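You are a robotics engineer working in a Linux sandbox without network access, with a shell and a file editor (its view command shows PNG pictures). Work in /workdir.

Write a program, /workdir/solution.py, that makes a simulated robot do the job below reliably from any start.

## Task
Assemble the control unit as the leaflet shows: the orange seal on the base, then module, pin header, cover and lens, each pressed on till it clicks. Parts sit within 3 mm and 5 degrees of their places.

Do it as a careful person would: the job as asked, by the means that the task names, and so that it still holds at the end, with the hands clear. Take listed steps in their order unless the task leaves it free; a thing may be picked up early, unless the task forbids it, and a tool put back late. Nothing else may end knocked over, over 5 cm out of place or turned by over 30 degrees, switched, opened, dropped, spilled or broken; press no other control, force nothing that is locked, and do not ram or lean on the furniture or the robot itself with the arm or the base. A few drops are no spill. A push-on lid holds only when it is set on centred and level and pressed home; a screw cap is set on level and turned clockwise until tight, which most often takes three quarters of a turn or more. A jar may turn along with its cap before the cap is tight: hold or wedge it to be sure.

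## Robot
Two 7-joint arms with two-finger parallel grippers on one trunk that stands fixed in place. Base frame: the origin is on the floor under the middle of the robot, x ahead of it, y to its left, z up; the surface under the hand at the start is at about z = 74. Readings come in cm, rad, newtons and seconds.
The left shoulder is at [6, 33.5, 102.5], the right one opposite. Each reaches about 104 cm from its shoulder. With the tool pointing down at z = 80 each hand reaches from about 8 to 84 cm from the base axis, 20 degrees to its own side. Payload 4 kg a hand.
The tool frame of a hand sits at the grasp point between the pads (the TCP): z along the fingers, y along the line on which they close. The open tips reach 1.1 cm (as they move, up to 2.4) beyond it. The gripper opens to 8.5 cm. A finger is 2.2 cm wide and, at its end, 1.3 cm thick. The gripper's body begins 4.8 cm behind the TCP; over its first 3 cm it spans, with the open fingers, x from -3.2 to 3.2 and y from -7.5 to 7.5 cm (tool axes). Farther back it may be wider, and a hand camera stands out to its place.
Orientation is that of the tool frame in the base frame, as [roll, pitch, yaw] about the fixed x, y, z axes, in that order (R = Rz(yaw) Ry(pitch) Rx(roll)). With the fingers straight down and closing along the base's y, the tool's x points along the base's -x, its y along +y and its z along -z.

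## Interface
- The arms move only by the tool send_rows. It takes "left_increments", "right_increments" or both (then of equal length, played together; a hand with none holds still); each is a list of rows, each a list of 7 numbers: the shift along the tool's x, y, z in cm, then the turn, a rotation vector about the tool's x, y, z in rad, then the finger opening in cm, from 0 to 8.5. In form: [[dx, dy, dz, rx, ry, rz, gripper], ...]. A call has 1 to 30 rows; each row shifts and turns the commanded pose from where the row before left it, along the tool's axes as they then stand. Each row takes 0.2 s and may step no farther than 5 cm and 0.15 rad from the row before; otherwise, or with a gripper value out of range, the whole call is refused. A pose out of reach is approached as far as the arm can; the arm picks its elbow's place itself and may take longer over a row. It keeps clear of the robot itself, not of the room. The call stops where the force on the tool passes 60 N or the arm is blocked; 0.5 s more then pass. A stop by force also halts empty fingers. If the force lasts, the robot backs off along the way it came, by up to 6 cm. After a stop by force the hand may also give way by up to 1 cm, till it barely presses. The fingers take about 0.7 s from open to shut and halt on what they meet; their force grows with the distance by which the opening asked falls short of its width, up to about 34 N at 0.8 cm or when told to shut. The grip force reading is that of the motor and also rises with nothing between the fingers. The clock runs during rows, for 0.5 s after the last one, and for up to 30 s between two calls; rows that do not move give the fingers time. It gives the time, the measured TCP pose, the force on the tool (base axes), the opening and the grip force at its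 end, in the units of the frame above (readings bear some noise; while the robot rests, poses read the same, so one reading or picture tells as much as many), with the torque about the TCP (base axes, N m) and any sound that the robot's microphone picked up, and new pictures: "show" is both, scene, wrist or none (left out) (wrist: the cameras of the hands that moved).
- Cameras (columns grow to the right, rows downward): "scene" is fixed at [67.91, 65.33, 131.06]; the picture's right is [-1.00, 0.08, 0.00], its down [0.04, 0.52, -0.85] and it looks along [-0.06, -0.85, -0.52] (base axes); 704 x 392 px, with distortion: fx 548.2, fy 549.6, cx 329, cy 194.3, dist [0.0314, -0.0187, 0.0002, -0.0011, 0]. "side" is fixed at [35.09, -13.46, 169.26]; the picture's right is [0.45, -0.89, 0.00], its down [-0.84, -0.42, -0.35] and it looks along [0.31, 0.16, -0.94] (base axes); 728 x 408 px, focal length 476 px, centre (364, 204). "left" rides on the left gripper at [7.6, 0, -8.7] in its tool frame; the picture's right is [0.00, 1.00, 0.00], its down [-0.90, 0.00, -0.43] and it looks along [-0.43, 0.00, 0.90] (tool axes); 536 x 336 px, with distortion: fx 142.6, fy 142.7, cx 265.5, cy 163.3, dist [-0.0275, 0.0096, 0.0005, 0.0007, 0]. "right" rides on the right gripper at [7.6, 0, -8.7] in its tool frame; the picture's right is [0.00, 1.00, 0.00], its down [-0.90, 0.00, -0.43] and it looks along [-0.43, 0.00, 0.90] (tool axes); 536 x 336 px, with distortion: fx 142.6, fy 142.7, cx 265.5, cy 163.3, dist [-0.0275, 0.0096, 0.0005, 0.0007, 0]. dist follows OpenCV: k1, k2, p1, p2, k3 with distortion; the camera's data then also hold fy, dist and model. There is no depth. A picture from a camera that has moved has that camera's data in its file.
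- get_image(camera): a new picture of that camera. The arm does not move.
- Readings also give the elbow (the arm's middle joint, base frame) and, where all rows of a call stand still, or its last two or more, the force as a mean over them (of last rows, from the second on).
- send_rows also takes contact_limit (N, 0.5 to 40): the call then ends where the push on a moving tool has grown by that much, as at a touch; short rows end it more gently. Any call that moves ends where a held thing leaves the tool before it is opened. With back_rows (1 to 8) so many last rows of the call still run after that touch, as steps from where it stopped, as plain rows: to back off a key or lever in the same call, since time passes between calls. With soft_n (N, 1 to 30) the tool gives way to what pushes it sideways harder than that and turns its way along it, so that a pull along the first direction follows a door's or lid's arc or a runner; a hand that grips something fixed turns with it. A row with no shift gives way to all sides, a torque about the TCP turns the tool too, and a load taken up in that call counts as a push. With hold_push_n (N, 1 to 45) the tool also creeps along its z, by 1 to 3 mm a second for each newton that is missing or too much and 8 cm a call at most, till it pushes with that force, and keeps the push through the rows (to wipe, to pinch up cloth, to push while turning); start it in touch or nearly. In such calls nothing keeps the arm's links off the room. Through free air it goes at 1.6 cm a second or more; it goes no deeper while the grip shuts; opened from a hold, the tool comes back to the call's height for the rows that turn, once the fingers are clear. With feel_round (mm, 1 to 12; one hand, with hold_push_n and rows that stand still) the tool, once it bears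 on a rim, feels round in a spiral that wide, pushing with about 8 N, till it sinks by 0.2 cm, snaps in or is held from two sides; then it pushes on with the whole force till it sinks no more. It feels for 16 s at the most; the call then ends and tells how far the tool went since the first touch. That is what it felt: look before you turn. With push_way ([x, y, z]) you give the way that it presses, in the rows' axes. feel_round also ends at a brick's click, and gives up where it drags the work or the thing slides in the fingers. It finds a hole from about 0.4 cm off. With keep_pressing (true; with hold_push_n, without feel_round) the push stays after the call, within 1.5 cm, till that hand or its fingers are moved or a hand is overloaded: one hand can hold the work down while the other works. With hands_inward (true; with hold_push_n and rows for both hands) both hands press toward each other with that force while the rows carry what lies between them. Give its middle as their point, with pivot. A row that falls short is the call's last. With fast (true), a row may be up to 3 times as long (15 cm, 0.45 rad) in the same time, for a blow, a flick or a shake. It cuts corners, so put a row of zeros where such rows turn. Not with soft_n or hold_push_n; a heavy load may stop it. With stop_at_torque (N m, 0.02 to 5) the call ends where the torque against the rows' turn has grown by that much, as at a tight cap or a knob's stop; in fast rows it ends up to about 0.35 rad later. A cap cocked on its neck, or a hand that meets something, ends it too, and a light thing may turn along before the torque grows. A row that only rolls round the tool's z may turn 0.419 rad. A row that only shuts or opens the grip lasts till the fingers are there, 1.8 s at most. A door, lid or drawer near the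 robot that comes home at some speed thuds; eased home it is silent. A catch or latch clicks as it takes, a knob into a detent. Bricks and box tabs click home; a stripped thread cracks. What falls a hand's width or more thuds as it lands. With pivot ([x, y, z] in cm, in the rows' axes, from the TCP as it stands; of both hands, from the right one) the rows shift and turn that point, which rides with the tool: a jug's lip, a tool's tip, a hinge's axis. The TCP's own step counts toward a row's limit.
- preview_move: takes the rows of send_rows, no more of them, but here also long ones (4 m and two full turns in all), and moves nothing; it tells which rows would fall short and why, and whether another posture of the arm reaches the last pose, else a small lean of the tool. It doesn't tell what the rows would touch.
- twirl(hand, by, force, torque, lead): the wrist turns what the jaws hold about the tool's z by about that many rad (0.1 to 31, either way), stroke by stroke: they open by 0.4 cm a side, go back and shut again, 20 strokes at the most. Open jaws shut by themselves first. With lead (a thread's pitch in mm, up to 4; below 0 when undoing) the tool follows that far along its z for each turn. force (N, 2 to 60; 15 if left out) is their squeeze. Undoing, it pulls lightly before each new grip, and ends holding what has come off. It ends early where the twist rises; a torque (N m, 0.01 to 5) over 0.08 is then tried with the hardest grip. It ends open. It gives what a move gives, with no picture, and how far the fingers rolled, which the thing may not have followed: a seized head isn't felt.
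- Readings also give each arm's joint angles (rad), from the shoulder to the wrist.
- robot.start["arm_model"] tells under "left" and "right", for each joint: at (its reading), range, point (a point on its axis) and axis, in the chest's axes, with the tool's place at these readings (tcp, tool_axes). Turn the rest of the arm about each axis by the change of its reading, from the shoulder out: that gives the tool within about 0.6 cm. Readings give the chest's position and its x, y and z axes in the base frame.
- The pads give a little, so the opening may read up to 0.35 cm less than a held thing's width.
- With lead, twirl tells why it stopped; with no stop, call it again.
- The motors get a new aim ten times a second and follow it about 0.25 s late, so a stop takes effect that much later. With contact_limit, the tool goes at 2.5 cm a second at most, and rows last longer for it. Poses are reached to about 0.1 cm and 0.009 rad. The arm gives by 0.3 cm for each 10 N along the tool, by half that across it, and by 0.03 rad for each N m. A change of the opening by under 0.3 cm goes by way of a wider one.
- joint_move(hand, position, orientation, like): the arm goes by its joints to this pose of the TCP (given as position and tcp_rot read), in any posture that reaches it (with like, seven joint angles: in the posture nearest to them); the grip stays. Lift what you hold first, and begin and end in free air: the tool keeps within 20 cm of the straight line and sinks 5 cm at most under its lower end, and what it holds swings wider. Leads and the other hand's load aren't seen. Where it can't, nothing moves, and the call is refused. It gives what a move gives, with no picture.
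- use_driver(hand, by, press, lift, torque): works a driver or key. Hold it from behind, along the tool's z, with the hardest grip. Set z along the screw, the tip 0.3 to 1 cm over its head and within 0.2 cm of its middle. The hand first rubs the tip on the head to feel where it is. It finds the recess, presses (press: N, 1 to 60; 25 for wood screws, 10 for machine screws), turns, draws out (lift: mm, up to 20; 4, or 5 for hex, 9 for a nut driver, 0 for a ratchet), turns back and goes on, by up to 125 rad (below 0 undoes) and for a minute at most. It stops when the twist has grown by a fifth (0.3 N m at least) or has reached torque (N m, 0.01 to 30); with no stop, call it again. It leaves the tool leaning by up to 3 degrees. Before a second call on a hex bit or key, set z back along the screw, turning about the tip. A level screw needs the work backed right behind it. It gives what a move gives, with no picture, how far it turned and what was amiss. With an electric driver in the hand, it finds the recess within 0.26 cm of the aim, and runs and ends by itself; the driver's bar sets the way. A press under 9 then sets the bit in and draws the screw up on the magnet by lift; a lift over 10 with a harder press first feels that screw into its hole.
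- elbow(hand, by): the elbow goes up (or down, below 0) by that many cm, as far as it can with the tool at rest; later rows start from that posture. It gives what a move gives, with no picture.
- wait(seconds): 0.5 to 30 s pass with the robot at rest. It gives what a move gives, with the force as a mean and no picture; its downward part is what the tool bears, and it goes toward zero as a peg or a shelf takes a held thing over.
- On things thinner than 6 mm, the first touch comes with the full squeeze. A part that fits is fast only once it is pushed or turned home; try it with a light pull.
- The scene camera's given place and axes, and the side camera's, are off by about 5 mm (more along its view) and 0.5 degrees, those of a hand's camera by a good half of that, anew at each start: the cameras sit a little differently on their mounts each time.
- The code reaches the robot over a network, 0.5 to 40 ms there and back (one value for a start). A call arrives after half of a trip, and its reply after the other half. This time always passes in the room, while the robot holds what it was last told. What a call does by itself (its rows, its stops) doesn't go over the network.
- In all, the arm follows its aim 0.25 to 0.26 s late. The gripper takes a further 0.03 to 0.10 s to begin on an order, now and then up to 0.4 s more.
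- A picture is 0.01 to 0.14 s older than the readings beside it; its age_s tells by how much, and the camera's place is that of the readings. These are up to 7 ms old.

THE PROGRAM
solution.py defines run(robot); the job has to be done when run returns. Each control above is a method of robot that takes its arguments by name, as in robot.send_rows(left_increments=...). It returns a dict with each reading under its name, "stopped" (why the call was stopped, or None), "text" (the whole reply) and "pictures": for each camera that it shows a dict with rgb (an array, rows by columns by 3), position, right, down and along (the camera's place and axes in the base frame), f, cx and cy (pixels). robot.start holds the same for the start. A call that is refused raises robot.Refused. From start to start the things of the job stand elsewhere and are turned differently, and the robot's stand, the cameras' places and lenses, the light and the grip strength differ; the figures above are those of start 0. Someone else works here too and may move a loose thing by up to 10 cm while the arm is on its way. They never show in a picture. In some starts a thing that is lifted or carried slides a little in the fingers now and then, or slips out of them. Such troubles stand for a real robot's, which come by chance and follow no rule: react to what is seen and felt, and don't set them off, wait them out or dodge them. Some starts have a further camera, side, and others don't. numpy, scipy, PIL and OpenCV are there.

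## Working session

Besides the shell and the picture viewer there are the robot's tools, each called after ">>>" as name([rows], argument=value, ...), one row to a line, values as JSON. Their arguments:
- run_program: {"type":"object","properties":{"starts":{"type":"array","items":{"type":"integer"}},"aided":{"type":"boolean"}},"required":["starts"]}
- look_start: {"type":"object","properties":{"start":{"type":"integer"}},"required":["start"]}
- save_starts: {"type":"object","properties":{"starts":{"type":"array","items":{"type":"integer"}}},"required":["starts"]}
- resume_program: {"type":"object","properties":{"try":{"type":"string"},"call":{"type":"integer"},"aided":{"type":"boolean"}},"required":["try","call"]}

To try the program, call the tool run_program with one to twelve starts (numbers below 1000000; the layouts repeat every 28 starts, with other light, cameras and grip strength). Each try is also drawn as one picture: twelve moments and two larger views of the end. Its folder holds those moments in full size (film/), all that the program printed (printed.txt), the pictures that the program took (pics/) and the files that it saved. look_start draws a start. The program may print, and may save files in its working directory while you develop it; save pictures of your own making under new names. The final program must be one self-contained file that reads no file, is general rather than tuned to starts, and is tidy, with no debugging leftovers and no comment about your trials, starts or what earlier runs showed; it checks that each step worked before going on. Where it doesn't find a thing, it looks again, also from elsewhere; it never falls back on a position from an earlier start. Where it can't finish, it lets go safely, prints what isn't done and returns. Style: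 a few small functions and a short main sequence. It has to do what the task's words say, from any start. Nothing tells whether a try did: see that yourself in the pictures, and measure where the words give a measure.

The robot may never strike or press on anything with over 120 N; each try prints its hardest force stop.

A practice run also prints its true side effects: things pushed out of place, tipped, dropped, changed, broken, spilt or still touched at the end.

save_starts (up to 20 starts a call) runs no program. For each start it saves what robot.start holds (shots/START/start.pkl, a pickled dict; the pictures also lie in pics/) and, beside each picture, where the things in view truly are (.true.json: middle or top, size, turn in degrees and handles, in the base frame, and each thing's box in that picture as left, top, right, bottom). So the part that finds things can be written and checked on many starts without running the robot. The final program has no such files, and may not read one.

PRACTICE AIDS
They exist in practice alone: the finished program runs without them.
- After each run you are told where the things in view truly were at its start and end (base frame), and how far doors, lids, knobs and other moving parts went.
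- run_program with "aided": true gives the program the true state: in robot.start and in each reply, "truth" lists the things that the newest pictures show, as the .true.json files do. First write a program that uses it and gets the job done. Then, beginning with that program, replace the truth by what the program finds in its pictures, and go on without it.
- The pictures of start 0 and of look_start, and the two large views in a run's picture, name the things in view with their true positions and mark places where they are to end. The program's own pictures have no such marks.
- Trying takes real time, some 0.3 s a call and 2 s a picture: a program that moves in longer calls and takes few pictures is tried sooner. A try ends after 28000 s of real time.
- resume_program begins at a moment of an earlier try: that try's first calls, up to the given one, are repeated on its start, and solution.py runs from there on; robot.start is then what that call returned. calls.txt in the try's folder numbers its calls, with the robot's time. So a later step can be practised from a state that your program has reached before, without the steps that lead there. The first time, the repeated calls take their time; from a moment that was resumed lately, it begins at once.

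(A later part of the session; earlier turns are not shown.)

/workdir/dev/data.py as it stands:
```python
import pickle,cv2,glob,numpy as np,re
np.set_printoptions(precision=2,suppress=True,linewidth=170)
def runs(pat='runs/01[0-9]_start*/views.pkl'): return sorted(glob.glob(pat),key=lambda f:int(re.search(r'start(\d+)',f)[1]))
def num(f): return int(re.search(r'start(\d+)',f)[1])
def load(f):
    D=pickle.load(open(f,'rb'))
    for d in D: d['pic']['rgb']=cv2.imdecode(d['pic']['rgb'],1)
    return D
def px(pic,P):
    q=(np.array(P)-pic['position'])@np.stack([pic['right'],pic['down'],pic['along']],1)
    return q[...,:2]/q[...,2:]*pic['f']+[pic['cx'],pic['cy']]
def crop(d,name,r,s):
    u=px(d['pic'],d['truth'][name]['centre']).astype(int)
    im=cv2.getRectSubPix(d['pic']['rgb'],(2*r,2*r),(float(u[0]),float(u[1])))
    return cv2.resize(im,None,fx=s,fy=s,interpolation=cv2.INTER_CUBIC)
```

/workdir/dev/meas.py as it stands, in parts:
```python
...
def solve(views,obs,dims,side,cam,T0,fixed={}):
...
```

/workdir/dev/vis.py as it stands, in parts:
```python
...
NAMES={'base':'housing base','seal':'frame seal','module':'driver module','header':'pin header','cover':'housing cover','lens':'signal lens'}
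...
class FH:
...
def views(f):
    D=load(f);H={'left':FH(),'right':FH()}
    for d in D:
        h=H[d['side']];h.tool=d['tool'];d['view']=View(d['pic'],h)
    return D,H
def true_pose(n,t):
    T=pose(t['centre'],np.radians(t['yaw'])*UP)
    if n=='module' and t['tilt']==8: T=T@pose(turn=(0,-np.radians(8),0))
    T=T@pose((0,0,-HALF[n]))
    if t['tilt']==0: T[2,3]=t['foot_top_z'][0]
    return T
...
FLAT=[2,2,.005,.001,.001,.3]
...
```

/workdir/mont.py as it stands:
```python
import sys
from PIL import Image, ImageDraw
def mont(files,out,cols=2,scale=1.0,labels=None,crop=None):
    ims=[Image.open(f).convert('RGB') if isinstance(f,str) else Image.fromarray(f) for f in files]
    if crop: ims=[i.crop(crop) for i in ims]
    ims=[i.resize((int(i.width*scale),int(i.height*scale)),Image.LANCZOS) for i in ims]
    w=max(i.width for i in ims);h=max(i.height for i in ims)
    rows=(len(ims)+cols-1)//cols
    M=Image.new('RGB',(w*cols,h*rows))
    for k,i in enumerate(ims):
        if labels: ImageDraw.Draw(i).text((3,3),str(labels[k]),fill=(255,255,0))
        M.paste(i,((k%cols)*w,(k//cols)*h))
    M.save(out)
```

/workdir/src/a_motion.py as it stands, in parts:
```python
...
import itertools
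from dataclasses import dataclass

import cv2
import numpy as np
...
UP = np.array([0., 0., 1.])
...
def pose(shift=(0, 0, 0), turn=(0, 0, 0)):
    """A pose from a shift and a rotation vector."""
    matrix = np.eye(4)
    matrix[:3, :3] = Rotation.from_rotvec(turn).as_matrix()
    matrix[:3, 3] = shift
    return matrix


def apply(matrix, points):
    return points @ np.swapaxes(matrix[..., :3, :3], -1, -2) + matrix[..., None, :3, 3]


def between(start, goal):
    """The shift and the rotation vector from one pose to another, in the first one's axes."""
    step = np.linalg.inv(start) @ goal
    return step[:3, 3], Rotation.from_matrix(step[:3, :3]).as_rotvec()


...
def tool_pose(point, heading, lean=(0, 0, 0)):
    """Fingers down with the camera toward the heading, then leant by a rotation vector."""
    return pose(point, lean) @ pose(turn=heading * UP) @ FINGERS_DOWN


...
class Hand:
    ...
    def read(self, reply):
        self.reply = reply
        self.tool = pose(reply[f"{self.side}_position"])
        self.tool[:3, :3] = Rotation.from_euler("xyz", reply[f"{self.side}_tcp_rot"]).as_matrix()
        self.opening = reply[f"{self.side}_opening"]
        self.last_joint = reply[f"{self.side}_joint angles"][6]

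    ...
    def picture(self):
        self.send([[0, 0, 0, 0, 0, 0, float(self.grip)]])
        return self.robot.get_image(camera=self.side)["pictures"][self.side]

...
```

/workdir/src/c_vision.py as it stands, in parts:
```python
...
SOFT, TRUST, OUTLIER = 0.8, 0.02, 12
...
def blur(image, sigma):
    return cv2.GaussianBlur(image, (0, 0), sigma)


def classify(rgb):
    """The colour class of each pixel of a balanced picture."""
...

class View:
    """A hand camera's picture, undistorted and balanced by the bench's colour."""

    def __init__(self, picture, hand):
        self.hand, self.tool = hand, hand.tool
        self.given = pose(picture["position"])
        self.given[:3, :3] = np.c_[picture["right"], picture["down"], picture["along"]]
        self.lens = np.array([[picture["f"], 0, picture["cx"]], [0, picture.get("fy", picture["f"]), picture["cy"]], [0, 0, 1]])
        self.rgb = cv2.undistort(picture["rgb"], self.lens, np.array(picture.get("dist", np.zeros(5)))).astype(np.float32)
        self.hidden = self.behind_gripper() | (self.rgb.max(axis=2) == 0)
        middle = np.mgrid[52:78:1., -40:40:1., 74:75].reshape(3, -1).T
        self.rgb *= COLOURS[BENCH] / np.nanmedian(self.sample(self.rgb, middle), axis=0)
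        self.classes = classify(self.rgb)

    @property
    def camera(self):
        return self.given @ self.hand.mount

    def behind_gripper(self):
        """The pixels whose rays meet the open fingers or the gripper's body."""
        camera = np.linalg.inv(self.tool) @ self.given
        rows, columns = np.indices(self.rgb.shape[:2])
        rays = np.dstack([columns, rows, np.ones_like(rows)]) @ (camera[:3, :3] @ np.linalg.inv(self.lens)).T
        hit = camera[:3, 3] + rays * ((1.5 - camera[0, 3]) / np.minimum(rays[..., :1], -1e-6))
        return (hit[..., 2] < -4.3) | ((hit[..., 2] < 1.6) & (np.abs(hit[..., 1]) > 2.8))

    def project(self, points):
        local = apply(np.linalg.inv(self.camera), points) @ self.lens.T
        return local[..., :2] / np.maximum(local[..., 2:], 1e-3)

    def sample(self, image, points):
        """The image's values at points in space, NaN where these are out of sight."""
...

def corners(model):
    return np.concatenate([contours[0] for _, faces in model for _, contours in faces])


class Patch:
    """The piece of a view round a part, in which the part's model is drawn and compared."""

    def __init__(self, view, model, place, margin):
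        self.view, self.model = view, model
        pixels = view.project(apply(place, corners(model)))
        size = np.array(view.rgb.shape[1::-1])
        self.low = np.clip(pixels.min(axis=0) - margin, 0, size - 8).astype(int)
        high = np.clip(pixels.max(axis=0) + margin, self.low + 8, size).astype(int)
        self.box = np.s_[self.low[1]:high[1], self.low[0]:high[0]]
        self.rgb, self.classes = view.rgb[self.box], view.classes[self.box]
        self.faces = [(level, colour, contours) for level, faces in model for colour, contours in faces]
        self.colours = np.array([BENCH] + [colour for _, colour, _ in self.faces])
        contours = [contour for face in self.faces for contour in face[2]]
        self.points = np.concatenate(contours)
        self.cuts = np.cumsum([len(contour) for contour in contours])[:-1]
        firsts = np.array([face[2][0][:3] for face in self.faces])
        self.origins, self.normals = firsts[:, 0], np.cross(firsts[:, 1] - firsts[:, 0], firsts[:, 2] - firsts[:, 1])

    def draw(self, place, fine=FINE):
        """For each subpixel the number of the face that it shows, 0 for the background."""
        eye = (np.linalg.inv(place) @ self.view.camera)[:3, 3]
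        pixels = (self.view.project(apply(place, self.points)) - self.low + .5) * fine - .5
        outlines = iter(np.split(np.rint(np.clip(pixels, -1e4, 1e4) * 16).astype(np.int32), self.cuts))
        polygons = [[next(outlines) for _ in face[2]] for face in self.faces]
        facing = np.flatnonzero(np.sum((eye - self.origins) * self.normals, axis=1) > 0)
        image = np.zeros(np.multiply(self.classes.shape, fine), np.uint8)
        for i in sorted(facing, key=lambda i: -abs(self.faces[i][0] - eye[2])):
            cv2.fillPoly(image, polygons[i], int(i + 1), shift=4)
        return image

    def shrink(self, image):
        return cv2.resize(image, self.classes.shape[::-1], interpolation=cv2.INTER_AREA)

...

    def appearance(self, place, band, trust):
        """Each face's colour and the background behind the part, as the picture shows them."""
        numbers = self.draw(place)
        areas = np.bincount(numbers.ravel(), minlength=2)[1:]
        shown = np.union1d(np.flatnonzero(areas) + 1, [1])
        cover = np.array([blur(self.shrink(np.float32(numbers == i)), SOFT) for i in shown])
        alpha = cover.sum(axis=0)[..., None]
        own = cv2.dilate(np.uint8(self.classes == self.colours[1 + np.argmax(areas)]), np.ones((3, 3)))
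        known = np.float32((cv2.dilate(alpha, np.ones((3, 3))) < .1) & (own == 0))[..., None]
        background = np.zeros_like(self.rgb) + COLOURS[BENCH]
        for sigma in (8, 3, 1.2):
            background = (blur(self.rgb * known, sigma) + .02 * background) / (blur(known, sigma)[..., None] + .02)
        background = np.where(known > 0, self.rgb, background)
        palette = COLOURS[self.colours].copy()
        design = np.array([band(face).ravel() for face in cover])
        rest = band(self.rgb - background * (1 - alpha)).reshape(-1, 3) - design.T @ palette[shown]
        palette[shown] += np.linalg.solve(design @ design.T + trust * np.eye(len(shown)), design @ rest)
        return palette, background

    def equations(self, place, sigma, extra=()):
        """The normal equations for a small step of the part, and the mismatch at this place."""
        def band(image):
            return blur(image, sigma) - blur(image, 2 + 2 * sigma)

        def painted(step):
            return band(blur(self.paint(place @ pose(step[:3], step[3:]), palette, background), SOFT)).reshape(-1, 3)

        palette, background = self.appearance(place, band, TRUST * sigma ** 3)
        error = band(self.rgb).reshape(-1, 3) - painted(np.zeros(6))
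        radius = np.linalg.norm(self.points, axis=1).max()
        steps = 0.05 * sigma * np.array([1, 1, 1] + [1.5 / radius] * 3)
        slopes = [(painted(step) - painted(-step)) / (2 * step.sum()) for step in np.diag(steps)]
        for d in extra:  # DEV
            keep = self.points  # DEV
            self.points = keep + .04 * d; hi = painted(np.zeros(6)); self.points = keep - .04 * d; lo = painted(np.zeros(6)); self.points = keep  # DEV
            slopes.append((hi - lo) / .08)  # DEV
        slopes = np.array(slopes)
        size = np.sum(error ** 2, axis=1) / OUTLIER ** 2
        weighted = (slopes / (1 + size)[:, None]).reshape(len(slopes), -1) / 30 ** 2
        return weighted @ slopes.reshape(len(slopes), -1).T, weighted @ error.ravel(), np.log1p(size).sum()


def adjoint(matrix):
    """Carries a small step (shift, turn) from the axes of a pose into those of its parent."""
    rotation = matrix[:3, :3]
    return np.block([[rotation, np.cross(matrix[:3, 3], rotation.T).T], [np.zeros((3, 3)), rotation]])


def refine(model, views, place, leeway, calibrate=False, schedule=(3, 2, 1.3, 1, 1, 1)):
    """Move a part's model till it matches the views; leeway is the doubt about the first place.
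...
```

```bash
cd /workdir && cat > dev/dims.py <<'EOF'
exec(open('/workdir/dev/vis.py').read())
import json,os
M=pickle.load(open('/tmp/mounts.pkl','rb'))
name=sys.argv[1];iters=int(sys.argv[2]);fixed=sys.argv[3].split(',') if len(sys.argv)>3 else []
dims={}
def rec(k,v): dims.setdefault(k,v);return v
SHAPES[name](rec);keys=[k for k in dims if k not in fixed];d0=dict(dims)
def model(d): return SHAPES[name](lambda k,v:d[k])
def pts(m): return np.concatenate([c for _,fs in m for _,cs in fs for c in cs])
sets=[]
for f in runs():
    D=load(f)
    for side in ('left','right'):
        if (f,side) not in M: continue
        ds=[d for d in D if d['tag']==NAMES[name] and d['side']==side]
        if len(ds)<3: continue
        t=ds[-1]['truth'][NAMES[name]];ds=[d for d in ds if d['truth'][NAMES[name]]['centre']==t['centre']]
        if len(ds)<3 or t['tilt']!=(8 if name=='module' else 0) or (name=='module' and t['centre'][2]!=74.8): continue
        h=FH();h.mount=M[f,side]
        for d in ds: h.tool=d['tool'];d['view']=View(d['pic'],h)
        T=true_pose(name,t);sets.append([h,[d['view'] for d in ds],T,T.copy(),(f,side)])
if name=='base': sets=sets[::2]
lee={'module':[2,2,.02,.002,.005,.3]}.get(name,FLAT)
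for it in range(iters):
    m=model(dims);P0=pts(m);extra=[(pts(model({**dims,k:dims[k]+.01}))-P0)/.01 for k in keys]
    A=np.eye(len(keys))/.1**2;b=A@np.array([d0[k]-dims[k] for k in keys]);cost=0;errs=[]
    for S in sets:
        h,vs,P,T,_=S
        P,c=refine(m,vs,T if it==0 else pose(P[:3,3]*[1,1,0]-T[:3,3]*[1,1,0])@T@pose(turn=between(T,P)[1]*UP),lee,name=='base',(2,1.3,1,1) if it==0 else (1,1));S[2]=P;cost+=c
        errs.append(np.r_[between(T,P)[0]*10,np.degrees(between(T,P)[1])])
        n=12+len(keys);Hh=np.zeros((n,n));g=np.zeros(n);Hh[:12,:12]=np.diag(1/np.square(np.r_[lee,MOUNT_DOUBT*(1 if name=='base' else 1e-4)]))
        for v in vs:
            sq,pl,_=Patch(v,m,P,10).equations(P,1,extra)
            J=np.zeros((6+len(keys),n));J[:6,:6]=np.eye(6);J[:6,6:12]=-adjoint(np.linalg.inv(P)@v.camera);J[6:,12:]=np.eye(len(keys))
            Hh+=J.T@sq@J;g+=J.T@pl
        Hi=np.linalg.inv(Hh[:12,:12]);A+=Hh[12:,12:]-Hh[12:,:12]@Hi@Hh[:12,12:];b+=g[12:]
    st=np.linalg.solve(A,b)
    for k,x in zip(keys,st): dims[k]+=x
    print(name,len(sets),round(cost),{k:round(float(dims[k]),3) for k in keys})
print('err mean',np.mean(errs,0),'sd',np.std(errs,0))
pickle.dump([(S[4],S[2],S[0].mount) for S in sets],open(f'/tmp/fit_{name}.pkl','wb'))
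# mean texture of the top
z=float(os.environ.get('Z',0))
if z:
    c=corners(m);X,Y=np.meshgrid(np.arange(c[:,0].min()-.5,c[:,0].max()+.5,.0125),np.arange(c[:,1].max()+.5,c[:,1].min()-.5,-.0125));acc=[]
    for h,vs,P,T,_ in sets:
        for v in vs:
            u=v.project(apply(P,np.dstack([X,Y,0*X+z]))).astype(np.float32);acc.append(cv2.remap(v.rgb,u[...,0],u[...,1],cv2.INTER_CUBIC))
    im=np.mean(acc,0).clip(0,255).astype(np.uint8)
    for x in range(-6,7): im[:8,np.argmin(abs(X[0]-x))]=255
    for y in range(-3,4): im[np.argmin(abs(Y[:,0]-y)),:8]=255
    cv2.imwrite(f'/tmp/tex_{name}.png',im[...,::-1])
EOF
export OMP_NUM_THREADS=1; (Z=1.47 python dev/dims.py base 3 | tail -2; Z=1.7 python dev/dims.py lens 3 | tail -2 ) > /tmp/o1 2>&1 & (Z=2.69 python dev/dims.py cover 3| tail -2; Z=1.67 python dev/dims.py module 3| tail -2; Z=.4 python dev/dims.py seal 3| tail -2; Z=3.5 python dev/dims.py header 3| tail -2) > /tmp/o2 2>&1; wait; cat /tmp/o1 /tmp/o2; python -c "
from mont import mont
mont(['/tmp/tex_%s.png'%n for n in ('base','cover','module','header')],'/tmp/a.png',2,0.8)"
```

```text
base 12 76397 {'L': 6.191, 'W': 2.899, 'hx': 5.311, 'hr': 0.3, 'z1': 0.957, 'L1': 3.861, 'W1': 2.361, 'z2': 1.499, 'L2': 3.695, 'W2': 2.207, 'm0': -0.58, 'm1': 0.596, 'mw': 1.18, 'h0': 2.231, 'h1': 3.174, 'hw': 0.969, 'o0': -3.557, 'o1': 1.169, 'ow': 1.663}
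err mean [-0.   -0.18  0.    0.    0.01 -0.02] sd [0.58 0.51 0.   0.02 0.01 0.35]
lens 11 903 {'z0': 0.573, 'z1': 1.227, 'r': 0.639, 'z2': 1.505, 'r2': 0.35}
err mean [ 0.14 -0.06 -0.   -0.   -0.   -1.01] sd [0.53 0.53 0.   0.   0.   2.67]
cover 11 40254 {'z': 2.663, 'L': 4.265, 'W': 2.769, 'w0': 1.972, 'w1': 3.438, 'ww': 1.43, 'z2': 2.946, 'bx': -1.513, 'br': 0.777, 'hr': 0.324}
err mean [-0.03 -0.32 -0.   -0.   -0.01 -0.07] sd [0.45 0.56 0.04 0.01 0.02 0.31]
module 6 12669 {'z1': 1.38, 'L': 2.26, 'W': 1.561, 'c0': 0.354, 'c1': 1.064, 'cw': 0.443, 'z2': 1.769, 'a0': -1.975, 'a1': 0.276, 'aw': 1.091, 'z3': 1.827, 'b0': 1.259, 'b1': 2.07, 'bw': 1.08}
err mean [0.62 0.45 0.03 0.01 0.17 0.1 ] sd [0.61 0.44 0.18 0.01 0.08 0.25]
seal 8 7565 {'z': 0.392, 'L': 4.404, 'W': 2.901, 'l': 3.901, 'w': 2.401}
err mean [-0.12  0.38  0.01  0.    0.01 -0.01] sd [0.56 0.59 0.01 0.01 0.01 0.33]
header 10 4056 {'z1': 2.972, 'L': 0.673, 'W': 1.371, 'z2': 3.577, 'l': 0.568, 'w': 1.268, 'l2': 0.413, 'w2': 1.136}
err mean [ 0.29  0.35 -0.    0.    0.    0.04] sd [0.64 0.67 0.   0.   0.   0.37]
```

View /tmp/a.png

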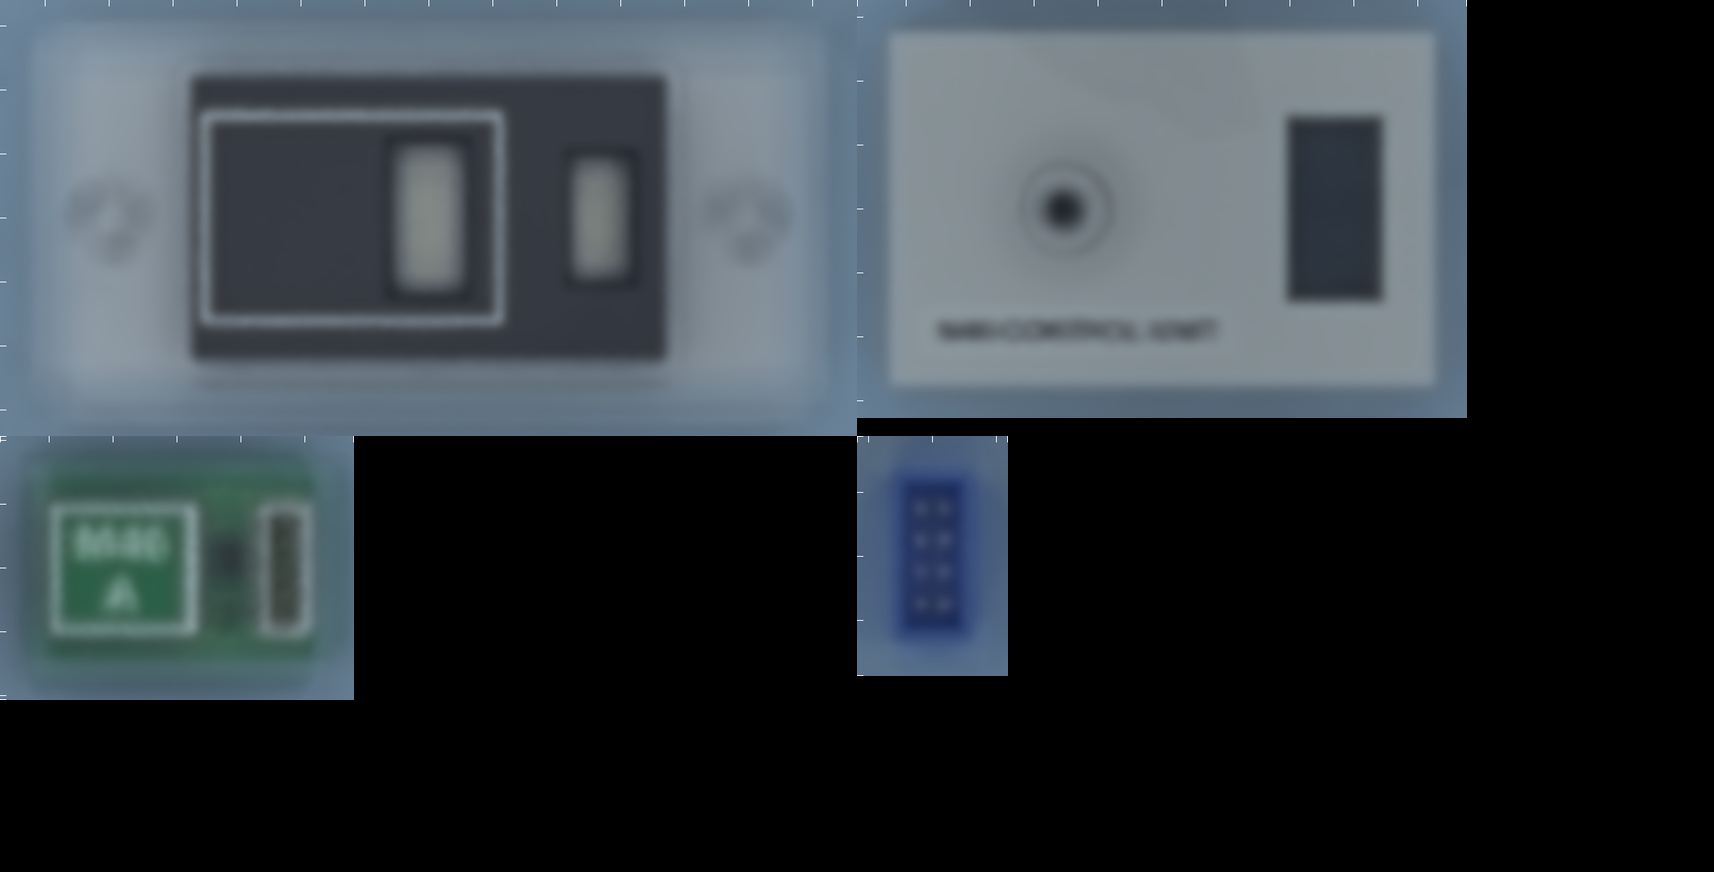

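```bash
cd /workdir && cp src/b_models.py dev/b_models_param.py && cat > src/b_models.py <<'EOF'


# ---------------------------------------------------------------- the parts

BENCH, LIGHT, DARK, ORANGE, GREEN, BLUE, RED = range(7)
COLOURS = np.array([[112, 138, 160], [150, 155, 152], [50, 52, 58], [200, 100, 50],
                    [35, 110, 60], [38, 62, 130], [160, 38, 42]], np.float32)


def box(x0, x1, y1, y0=None):
    y0 = -y1 if y0 is None else y0
    return np.array([[x0, y0], [x1, y0], [x1, y1], [x0, y1]])


def disc(x, radius):
    angles = np.arange(12) * np.pi / 6
    return radius * np.c_[np.cos(angles), np.sin(angles)] + (x, 0)


def solid(colour, z0, z1, outline, holes=(), top=None):
    """The faces of an upright prism in drawing order, each as (colour, z0, z1, contours)."""
    def ring(points, z):
        return np.c_[points, np.full(len(points), z)]

    def walls(lower, upper):
        lower, upper = ring(lower, z0), ring(upper, z1)
        return [[np.array([lower[i - 1], lower[i], upper[i], upper[i - 1]])] for i in range(len(lower))]

    top = outline if top is None else top
    faces = [[ring(contour, z1) for contour in (top, *holes)]]
    if z1 > z0:
        inside = [wall for hole in holes for wall in walls(hole[::-1], hole[::-1])]
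        faces = inside + walls(outline, top) + faces + [[ring(contour, z0) for contour in (outline[::-1], *holes)]]
    return [(colour, z0, z1, contours) for contours in faces]


def marking(colour, z, outline, holes=()):
    return solid(colour, z, z, outline, holes)


def shifted(model, shift):
    return [(colour, z0 + shift[2], z1 + shift[2], [contour + shift for contour in contours])
            for colour, z0, z1, contours in model]


def corners(model):
    return np.concatenate([face[3][0] for face in model])


BASE = [*solid(LIGHT, 0, .46, box(-6.19, 6.19, 2.9)),
        *marking(DARK, .46, disc(-5.31, .31)), *marking(DARK, .46, disc(5.31, .31)),
        *solid(LIGHT, .46, .84, box(-3.86, 3.86, 2.36)), *solid(LIGHT, .84, .96, box(-3.86, 3.86, 2.36)),
        *solid(DARK, .96, 1.5, box(-3.7, 3.7, 2.2), [box(-.58, .6, 1.18), box(2.23, 3.17, .97)]),
        *marking(LIGHT, 1.5, box(-3.56, 1.17, 1.66), [box(-3.44, 1.05, 1.54)])]
SEAL = solid(ORANGE, 0, .4, box(-4.4, 4.4, 2.9), [box(-3.9, 3.9, 2.4)])
MODULE = [*solid(DARK, 0, .42, box(.7, 1.7, 1.1)), *solid(GREEN, .42, 1.37, box(-2.27, 2.27, 1.57)),
          *solid(DARK, 1.37, 1.5, box(.55, 1.1, .4, -.25)), *solid(GREEN, 1.37, 1.76, box(-1.98, .28, 1.09)),
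          *marking(LIGHT, 1.76, box(-1.98, .28, 1.09), [box(-1.83, .13, .94)]),
          *marking(GREEN, 1.76, box(-1.58, -.17, .66, .09)), *marking(GREEN, 1.76, box(-1.08, -.67, -.2, -.7)),
          *solid(LIGHT, 1.37, 1.82, box(1.26, 2.07, 1.08)), *marking(DARK, 1.82, box(1.44, 1.89, .9))]
HEADER = [*solid(DARK, 0, .42, box(-.39, .39, .9)), *solid(BLUE, .42, 2.4, box(-.68, .68, 1.38)),
          *solid(BLUE, 2.4, 2.98, box(-.68, .68, 1.38)), *solid(BLUE, 2.98, 3.56, box(-.57, .57, 1.27)),
          *marking(BLUE, 3.56, box(-.42, .42, 1.13))]
COVER = [*solid(LIGHT, 0, 2.67, box(-4.26, 4.26, 2.76)), *marking(DARK, 2.67, box(1.97, 3.44, 1.43)),
         *marking(LIGHT, 2.67, box(-3.48, .89, -1.75, -2.06)),
         *solid(LIGHT, 2.67, 2.95, disc(-1.52, .79)), *marking(DARK, 2.95, disc(-1.52, .33))]
LENS = [*solid(RED, 0, .58, disc(0, .29)), *solid(RED, .58, 1.2, disc(0, .66)),
        *solid(RED, 1.2, 1.6, disc(0, .66), top=disc(0, .3))]
MODELS = dict(base=BASE, seal=SEAL, module=MODULE, header=HEADER, cover=COVER, lens=LENS)  # DEV
EOF
python - <<'EOF'
s=open('/workdir/src/c_vision.py').read()
s=s.replace('''def corners(model):
    return np.concatenate([contours[0] for _, faces in model for _, contours in faces])


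''','')
s=s.replace('''        self.faces = [(level, colour, contours) for level, faces in model for colour, contours in faces]
        self.colours = np.array([BENCH] + [colour for _, colour, _ in self.faces])
        contours = [contour for face in self.faces for contour in face[2]]
''','''        self.colours = np.array([BENCH] + [face[0] for face in model])
        contours = [contour for face in model for contour in face[3]]
''').replace("face[2][0][:3] for face in self.faces","face[3][0][:3] for face in model").replace("for _ in face[2]] for face in self.faces]","for _ in face[3]] for face in self.model]")
s=s.replace("key=lambda i: -abs(self.faces[i][0] - eye[2])","key=lambda i: min(eye[2] - self.model[i][1], self.model[i][2] - eye[2])")
# view: split construction
a=s.index('class View:');b=s.index('    @property')
s=s[:a]+'''class View:
    """A balanced picture from a pinhole camera."""

    def __init__(self, rgb, hidden, given, lens, hand=None):
        self.rgb, self.hidden, self.given, self.lens, self.hand = rgb, hidden, given, lens, hand

    @cached_property
    def classes(self):
        return classify(self.rgb)

    @cached_property
    def evidence(self):
        """For each colour, how much each pixel speaks for it or against it."""
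        against = np.where(self.classes == BENCH, -1., -.5)
        return [np.float32(np.where(self.classes == colour, 1, against) * ~self.hidden) for colour in range(len(COLOURS))]

'''+s[b:]
s=s.replace("return self.given @ self.hand.mount","return self.given @ self.hand.mount if self.hand else self.given")
a=s.index('    def behind_gripper');b=s.index('    def project')
s=s[:a]+s[b:]
s=s.replace('''class Patch:''','''def behind_gripper(camera, lens, shape):
    """The pixels whose rays meet the open fingers or the gripper's body (camera in the tool frame)."""
    rows, columns = np.indices(shape)
    rays = np.dstack([columns, rows, np.ones(shape)]) @ (camera[:3, :3] @ np.linalg.inv(lens)).T
    hit = camera[:3, 3] + rays * ((1.2 - camera[0, 3]) / np.minimum(rays[..., :1], -1e-6))
    return (hit[..., 2] < -4.3) | ((hit[..., 2] < 1.6) & (np.abs(hit[..., 1]) > 2.9))


def hand_view(hand, picture):
    """The hand camera's picture, undistorted and balanced by the bench's colour."""
    given = pose(picture["position"])
    given[:3, :3] = np.c_[picture["right"], picture["down"], picture["along"]]
    lens = np.array([[picture["f"], 0, picture["cx"]], [0, picture.get("fy", picture["f"]), picture["cy"]], [0, 0, 1]])
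    rgb = cv2.undistort(picture["rgb"], lens, np.array(picture.get("dist", np.zeros(5)))).astype(np.float32)
    hidden = behind_gripper(np.linalg.inv(hand.tool) @ given, lens, rgb.shape[:2]) | (rgb.max(axis=2) == 0)
    view = View(rgb, hidden, given, lens, hand)
    middle = np.mgrid[52:78:1., -40:40:1., 74:75].reshape(3, -1).T
    view.rgb *= COLOURS[BENCH] / np.nanmedian(view.sample(rgb, middle), axis=0)
    return view


CELL = 0.25
GRID = np.moveaxis(np.mgrid[30:100:CELL, -60:60:CELL, 0:1], 0, -1)[:, :, 0]


def top_view(views, height):
    """The views merged into one from far above, true for things at this height."""
    layers = np.ma.masked_invalid([view.sample(view.rgb, GRID + height * UP) for view in views])
    rgb = np.ma.median(layers, axis=0)
    given = tool_pose(GRID[0, 0] + (height + 1e4) * UP, np.pi / 2)
    return View(rgb.filled(0), np.ma.getmaskarray(rgb)[..., 0], given, np.diag([1e4 / CELL, 1e4 / CELL, 1]))


class Patch:''')
s=s.replace('''    def appearance(self''','''    def agreement(self, place, shifts):
        """How many pixels have the model's colours, less those that have not, at each shift."""
        drawn = self.colours[self.draw(place, 2)]
        centre = apply(place, self.points).mean(axis=0)
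        moves = np.rint(self.view.project(centre + shifts) - self.view.project(centre[None])).astype(int)
        first, size = moves.min(axis=0), np.ptp(moves, axis=0) + self.classes.shape[::-1]
        crop = np.c_[np.eye(2), -self.low - first]
        total = sum(cv2.matchTemplate(cv2.warpAffine(self.view.evidence[colour], crop, size),
                                      self.shrink(np.float32(drawn == colour)), cv2.TM_CCORR)
                    for colour in set(self.colours[1:]))
        return total[moves[:, 1] - first[1], moves[:, 0] - first[0]], np.count_nonzero(drawn) / 4

    def appearance(self''')
s=s.replace('''        return weighted @ slopes.reshape(len(slopes), -1).T, weighted @ error.ravel(), np.log1p(size).sum()
''','''        bare = np.sum(band(self.rgb - blur(background, SOFT)) ** 2, axis=2) / OUTLIER ** 2
        return (weighted @ slopes.reshape(len(slopes), -1).T, weighted @ error.ravel(),
                np.array([np.log1p(size).sum(), np.log1p(bare).sum()]))
''')
s+='''

def search(model, views, places, shifts):
    """Each place at the shift where the colours agree best, as (share that agrees, place), best first."""
    found = []
    for place in places:
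        scores, area = map(sum, zip(*(Patch(view, model, place, 1).agreement(place, shifts) for view in views)))
        found.append((scores.max(), scores.max() / max(area, 1), pose(shifts[scores.argmax()]) @ place))
    return [entry[1:] for entry in sorted(found, key=lambda entry: -entry[0])]


def resting(model, point, turns):
    """Poses of a model that lies on a point after each turn, with any heading."""
    places = []
    for turn, heading in itertools.product(turns, np.radians(np.arange(0, 360, 15))):
        place = pose(turn=heading * UP) @ pose(turn=turn)
        points = apply(place, corners(model))
        places.append(pose(point - np.r_[(points.min(0) + points.max(0))[:2] / 2, points[:, 2].min()]) @ place)
    return places
'''
open('/workdir/src/c_vision.py','w').write(s)
s=open('/workdir/src/a_motion.py').read()
s=s.replace("from dataclasses import dataclass\n","from dataclasses import dataclass\nfrom functools import cached_property\n")
open('/workdir/src/a_motion.py','w').write(s)
s=open('/workdir/dev/vis.py').read()
s=s.replace("View(d['pic'],h)","hand_view(h,d['pic'])")
s+='''
TURNS=dict(base=[(0,0,0)],seal=[(0,0,0)],module=[(0,-.14,0)],header=[(0,0,0),(0,np.pi/2,0),(np.pi/2,0,0)],cover=[(0,0,0)],lens=[(0,0,0),(0,np.pi/2,0)])
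'''
open('/workdir/dev/vis.py','w').write(s)
EOF
cat > /tmp/t.py <<'EOF'
exec(open('/workdir/dev/vis.py').read())
ims=[]
for f in runs():
  D,H=views(f);S=[d for d in D if d['tag']=='survey'];vs=[d['view'] for d in S];tr=S[-1]['truth']
  t0=time.time();tv=top_view(vs,74);t1=time.time()-t0
  area=ndimage.binary_opening(tv.classes==BENCH,iterations=2)
  area=ndimage.distance_transform_edt(ndimage.distance_transform_edt(~area)*CELL<8)*CELL>8
  if num(f) in (0,2,12,24): ims+=[np.hstack([tv.rgb,COLOURS[tv.classes]*(.6+.4*area[...,None])]).clip(0,255).astype(np.uint8)]
  row=[]
  for n,m in MODELS.items():
    t0=time.time();tv=top_view(vs,74+dict(base=1,seal=.4,module=1.3,header=1.8,cover=2.6,lens=1)[n])
    c=np.array([65,0,74.]);sh=(GRID[area]-c*[1,1,0])
    r=search(m,[tv],resting(m,c,TURNS[n][:1]),sh);sc,P=r[0]
    e=np.linalg.norm(apply(P,corners(m)).mean(0)[:2]-tr[NAMES[n]]['centre'][:2])
    far=np.linalg.norm(GRID[area][:,:2]-tr[NAMES[n]]['centre'][:2],axis=1)>(7 if n in('base','seal','cover') else 4)
    row.append('%s %.1f %.2f/%.2f'%(n[:3],e,sc,search(m,[tv],resting(m,c,TURNS[n][:1]),sh[far])[0][0]))
  print(num(f),' | '.join(row),'%.1f'%(time.time()-t0))
mont(ims,'/tmp/a.png',2,0.95)
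EOF
time python /tmp/t.py
```

```text
0 bas 38.0 0.52/0.52 | sea 62.1 -0.02/-0.02 | mod 0.4 0.20/0.00 | hea 0.3 0.96/0.00 | cov 24.1 0.87/0.87 | len 0.3 0.29/0.00 1.6
1 bas 0.1 0.29/0.17 | sea 41.2 -0.03/-0.03 | mod 0.6 0.09/0.03 | hea 0.0 0.91/0.00 | cov 40.2 0.82/0.82 | len 0.3 0.23/0.00 1.7
2 bas 19.3 0.46/0.46 | sea 50.4 0.00/0.00 | mod 1.0 0.27/0.02 | hea 0.2 0.99/0.00 | cov 77.8 0.84/0.84 | len 0.3 0.45/0.00 1.9
3 bas 0.7 0.47/0.46 | sea 47.1 0.00/0.00 | mod 0.2 0.18/0.03 | hea 51.8 0.00/0.00 | cov 51.9 0.84/0.84 | len 0.5 0.11/0.00 1.4
4 bas 0.1 0.41/0.25 | sea 88.1 -0.06/-0.06 | mod 1.8 0.41/0.00 | hea 0.3 1.00/0.00 | cov 1.3 0.91/0.82 | len 0.3 0.32/0.00 1.2
5 bas 0.4 0.52/0.09 | sea 62.4 0.00/0.00 | mod 0.1 0.32/0.00 | hea 0.5 1.00/0.00 | cov 0.7 0.85/0.76 | len 0.1 0.53/0.00 1.2
8 bas 0.2 0.44/0.24 | sea 48.8 -0.02/-0.02 | mod 0.4 0.04/0.02 | hea 0.2 0.97/0.00 | cov 28.5 0.84/0.84 | len 0.1 0.11/0.05 1.1
9 bas 41.0 0.45/0.45 | sea 41.6 -0.02/-0.02 | mod 1.1 0.03/0.02 | hea 0.3 0.94/0.00 | cov 30.3 0.84/0.84 | len 0.3 0.35/0.00 1.2
12 bas 0.4 0.46/0.15 | sea 45.1 -0.02/-0.02 | mod 0.5 0.44/0.00 | hea 0.3 0.86/0.00 | cov 1.2 0.85/0.75 | len 0.2 0.34/0.00 1.6
13 bas 24.1 0.48/0.48 | sea 44.6 0.00/0.00 | mod 0.7 0.27/0.02 | hea 0.3 1.00/0.00 | cov 75.9 0.84/0.84 | len 0.4 0.55/0.00 2.1
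15 bas 40.2 0.44/0.44 | sea 50.0 -0.03/-0.03 | mod 0.5 0.28/0.02 | hea 0.1 1.00/0.00 | cov 34.4 0.84/0.84 | len 0.2 0.35/0.00 1.8
19 bas 0.6 0.46/0.23 | sea 15.5 -0.00/-0.00 | mod 0.5 0.46/0.03 | hea 0.7 1.00/0.00 | cov 69.7 0.83/0.83 | len 1.0 0.50/0.00 1.7
23 bas 44.9 0.43/0.43 | sea 23.6 -0.04/-0.04 | mod 0.7 0.05/0.02 | hea 0.6 0.39/0.00 | cov 39.5 0.84/0.84 | len 0.1 0.65/0.00 1.5
24 bas 50.6 0.43/0.43 | sea 61.5 -0.02/-0.02 | mod 1.8 0.28/0.02 | hea 0.4 0.98/0.00 | cov 33.0 0.84/0.84 | len 0.1 0.23/0.00 1.8
real	2m42.650s
user	4m32.410s
sys	0m1.738s
```

View /tmp/a.png

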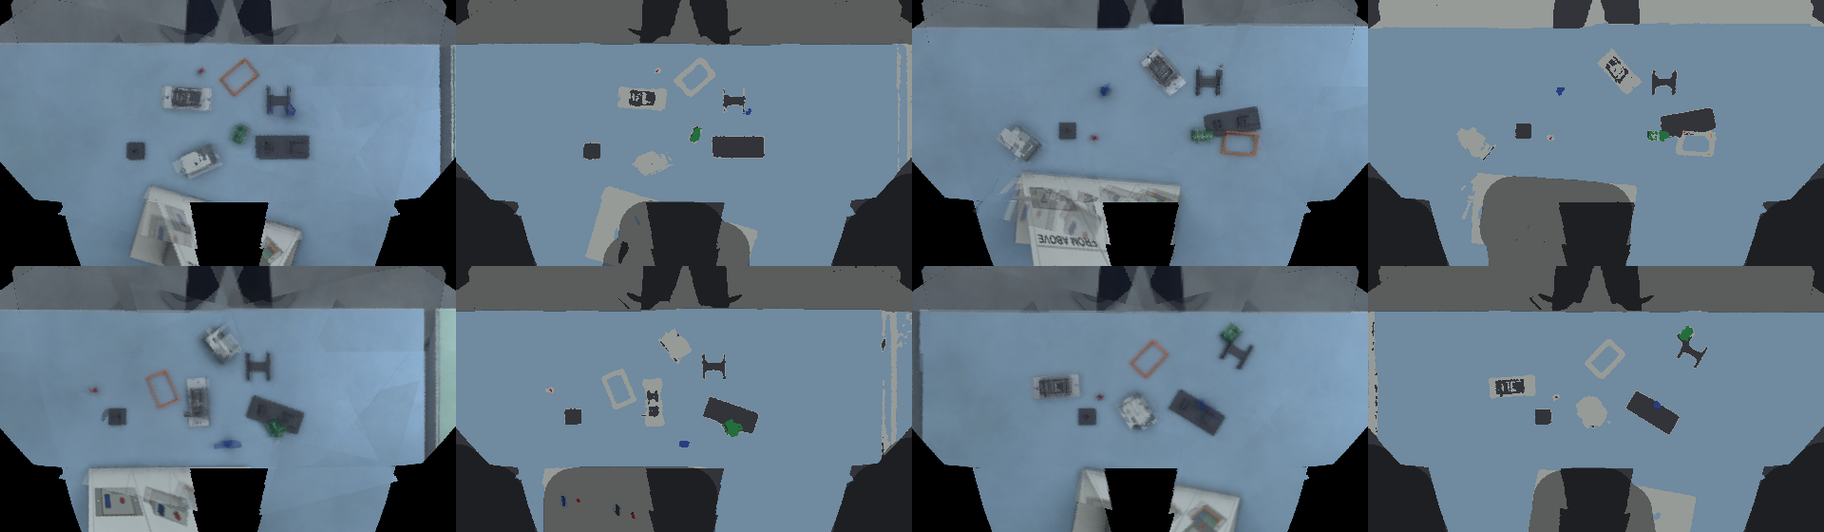

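```bash
cd /workdir && cat > /tmp/t.py <<'EOF'
exec(open('/workdir/dev/vis.py').read())
S={c:[] for c in range(8)};cache={}
fits={n:pickle.load(open(f'/tmp/fit_{n}.pkl','rb')) for n in MODELS}
for f in runs():
  D,H=views(f)
  for n,m in MODELS.items():
    for (ff,side),P,mount in fits[n]:
        if ff!=f: continue
        H[side].mount=mount
        for d in D:
            if d['tag']==NAMES[n] and d['side']==side and np.linalg.norm(np.array(d['truth'][NAMES[n]]['centre'][:2])-P[:2,3])<1:
                p=Patch(d['view'],m,P,10);num_=p.draw(P,1);cl=p.colours[num_];rgb=blur(p.rgb,.6)
                for c in set(p.colours[1:]):
                    k=cv2.erode(np.uint8(cl==c),np.ones((5,5) if c!=ORANGE else (3,3)))>0
                    x=rgb[k];S[7 if (c==LIGHT and n=='base') else c].append(x[np.random.permutation(len(x))[:60]])
                if n in('lens','header','cover'):
                    k=(cv2.dilate(np.uint8(cl>0),np.ones((7,7)))==0)&~d['view'].hidden[p.box];x=rgb[k];S[0].append(x[np.random.permutation(len(x))[:60]])
A=np.full((700,1500,3),255,np.uint8)
cols={0:(90,160,220),1:(150,150,150),2:(0,0,0),3:(255,130,0),4:(0,160,0),5:(0,0,255),6:(220,0,0),7:(200,0,200)}
for c in (7,1,2,3,4,5,6,0):
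    x=np.concatenate(S[c]);s=x.sum(1);u=(x[:,0]-x[:,2])/s;v=(x[:,1]-(x[:,0]+x[:,2])/2)/s
    print(c,len(x),np.median(x,0).round(),'u',np.percentile(u,[1,5,50,95,99]),'v',np.percentile(v,[1,5,50,95,99]),'val',np.percentile(s/3,[1,5,50,95,99]).round())
    for a,b in zip(u,v): cv2.circle(A,(int(350+600*a),int(400-800*b)),1,cols[c],-1)
    if c in(0,1,2,7):
        for a,b in zip(u,s/3): cv2.circle(A,(int(1200+1500*a),int(690-2.7*b)),1,cols[c],-1)
for a in np.arange(-.5,.7,.1): cv2.line(A,(int(350+600*a),690),(int(350+600*a),700),(0,0,0),1+(abs(a)<.01))
for a in np.arange(-.3,.5,.1): cv2.line(A,(0,int(400-800*a)),(10,int(400-800*a)),(0,0,0),1+(abs(a)<.01))
for a in np.arange(-.2,.2,.05): cv2.line(A,(int(1200+1500*a),690),(int(1200+1500*a),700),(0,0,0),1+(abs(a)<.01))
for a in range(0,250,25): cv2.line(A,(1490,int(690-2.7*a)),(1500,int(690-2.7*a)),(0,0,0),1+(a==100))
cv2.imwrite('/tmp/a.png',A[...,::-1])
EOF
python /tmp/t.py
```

```text
7 2880 [138. 149. 158.] u [-0.06 -0.06 -0.05 -0.04 -0.  ] v [-0.   -0.    0.    0.01  0.01] val [ 92. 111. 148. 176. 189.]
1 1980 [128. 138. 143.] u [-0.1  -0.08 -0.04 -0.03 -0.03] v [-0.    0.    0.01  0.01  0.01] val [ 72.  87. 136. 156. 166.]
2 4888 [50. 56. 65.] u [-0.2  -0.16 -0.08 -0.06 -0.04] v [-0.03 -0.02 -0.01  0.    0.01] val [36. 41. 57. 71. 79.]
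3 1440 [142.  90.  68.] u [0.11 0.16 0.24 0.3  0.32] v [-0.06 -0.06 -0.05 -0.04 -0.03] val [ 64.  79. 100. 112. 117.]
4 1080 [55. 99. 78.] u [-0.17 -0.16 -0.1  -0.06 -0.06] v [0.05 0.06 0.12 0.21 0.22] val [ 49.  52.  77. 129. 138.]
5 1800 [ 39.  59. 107.] u [-0.41 -0.4  -0.34 -0.2  -0.16] v [-0.1  -0.09 -0.07 -0.05 -0.04] val [47. 53. 69. 87. 93.]
6 1436 [119.  47.  54.] u [0.18 0.21 0.28 0.34 0.37] v [-0.21 -0.2  -0.17 -0.13 -0.12] val [ 51.  56.  73. 101. 107.]
0 5760 [ 97. 120. 140.] u [-0.14 -0.13 -0.12 -0.11 -0.07] v [-0.02 -0.    0.    0.01  0.01] val [ 52.  85. 119. 138. 144.]
```

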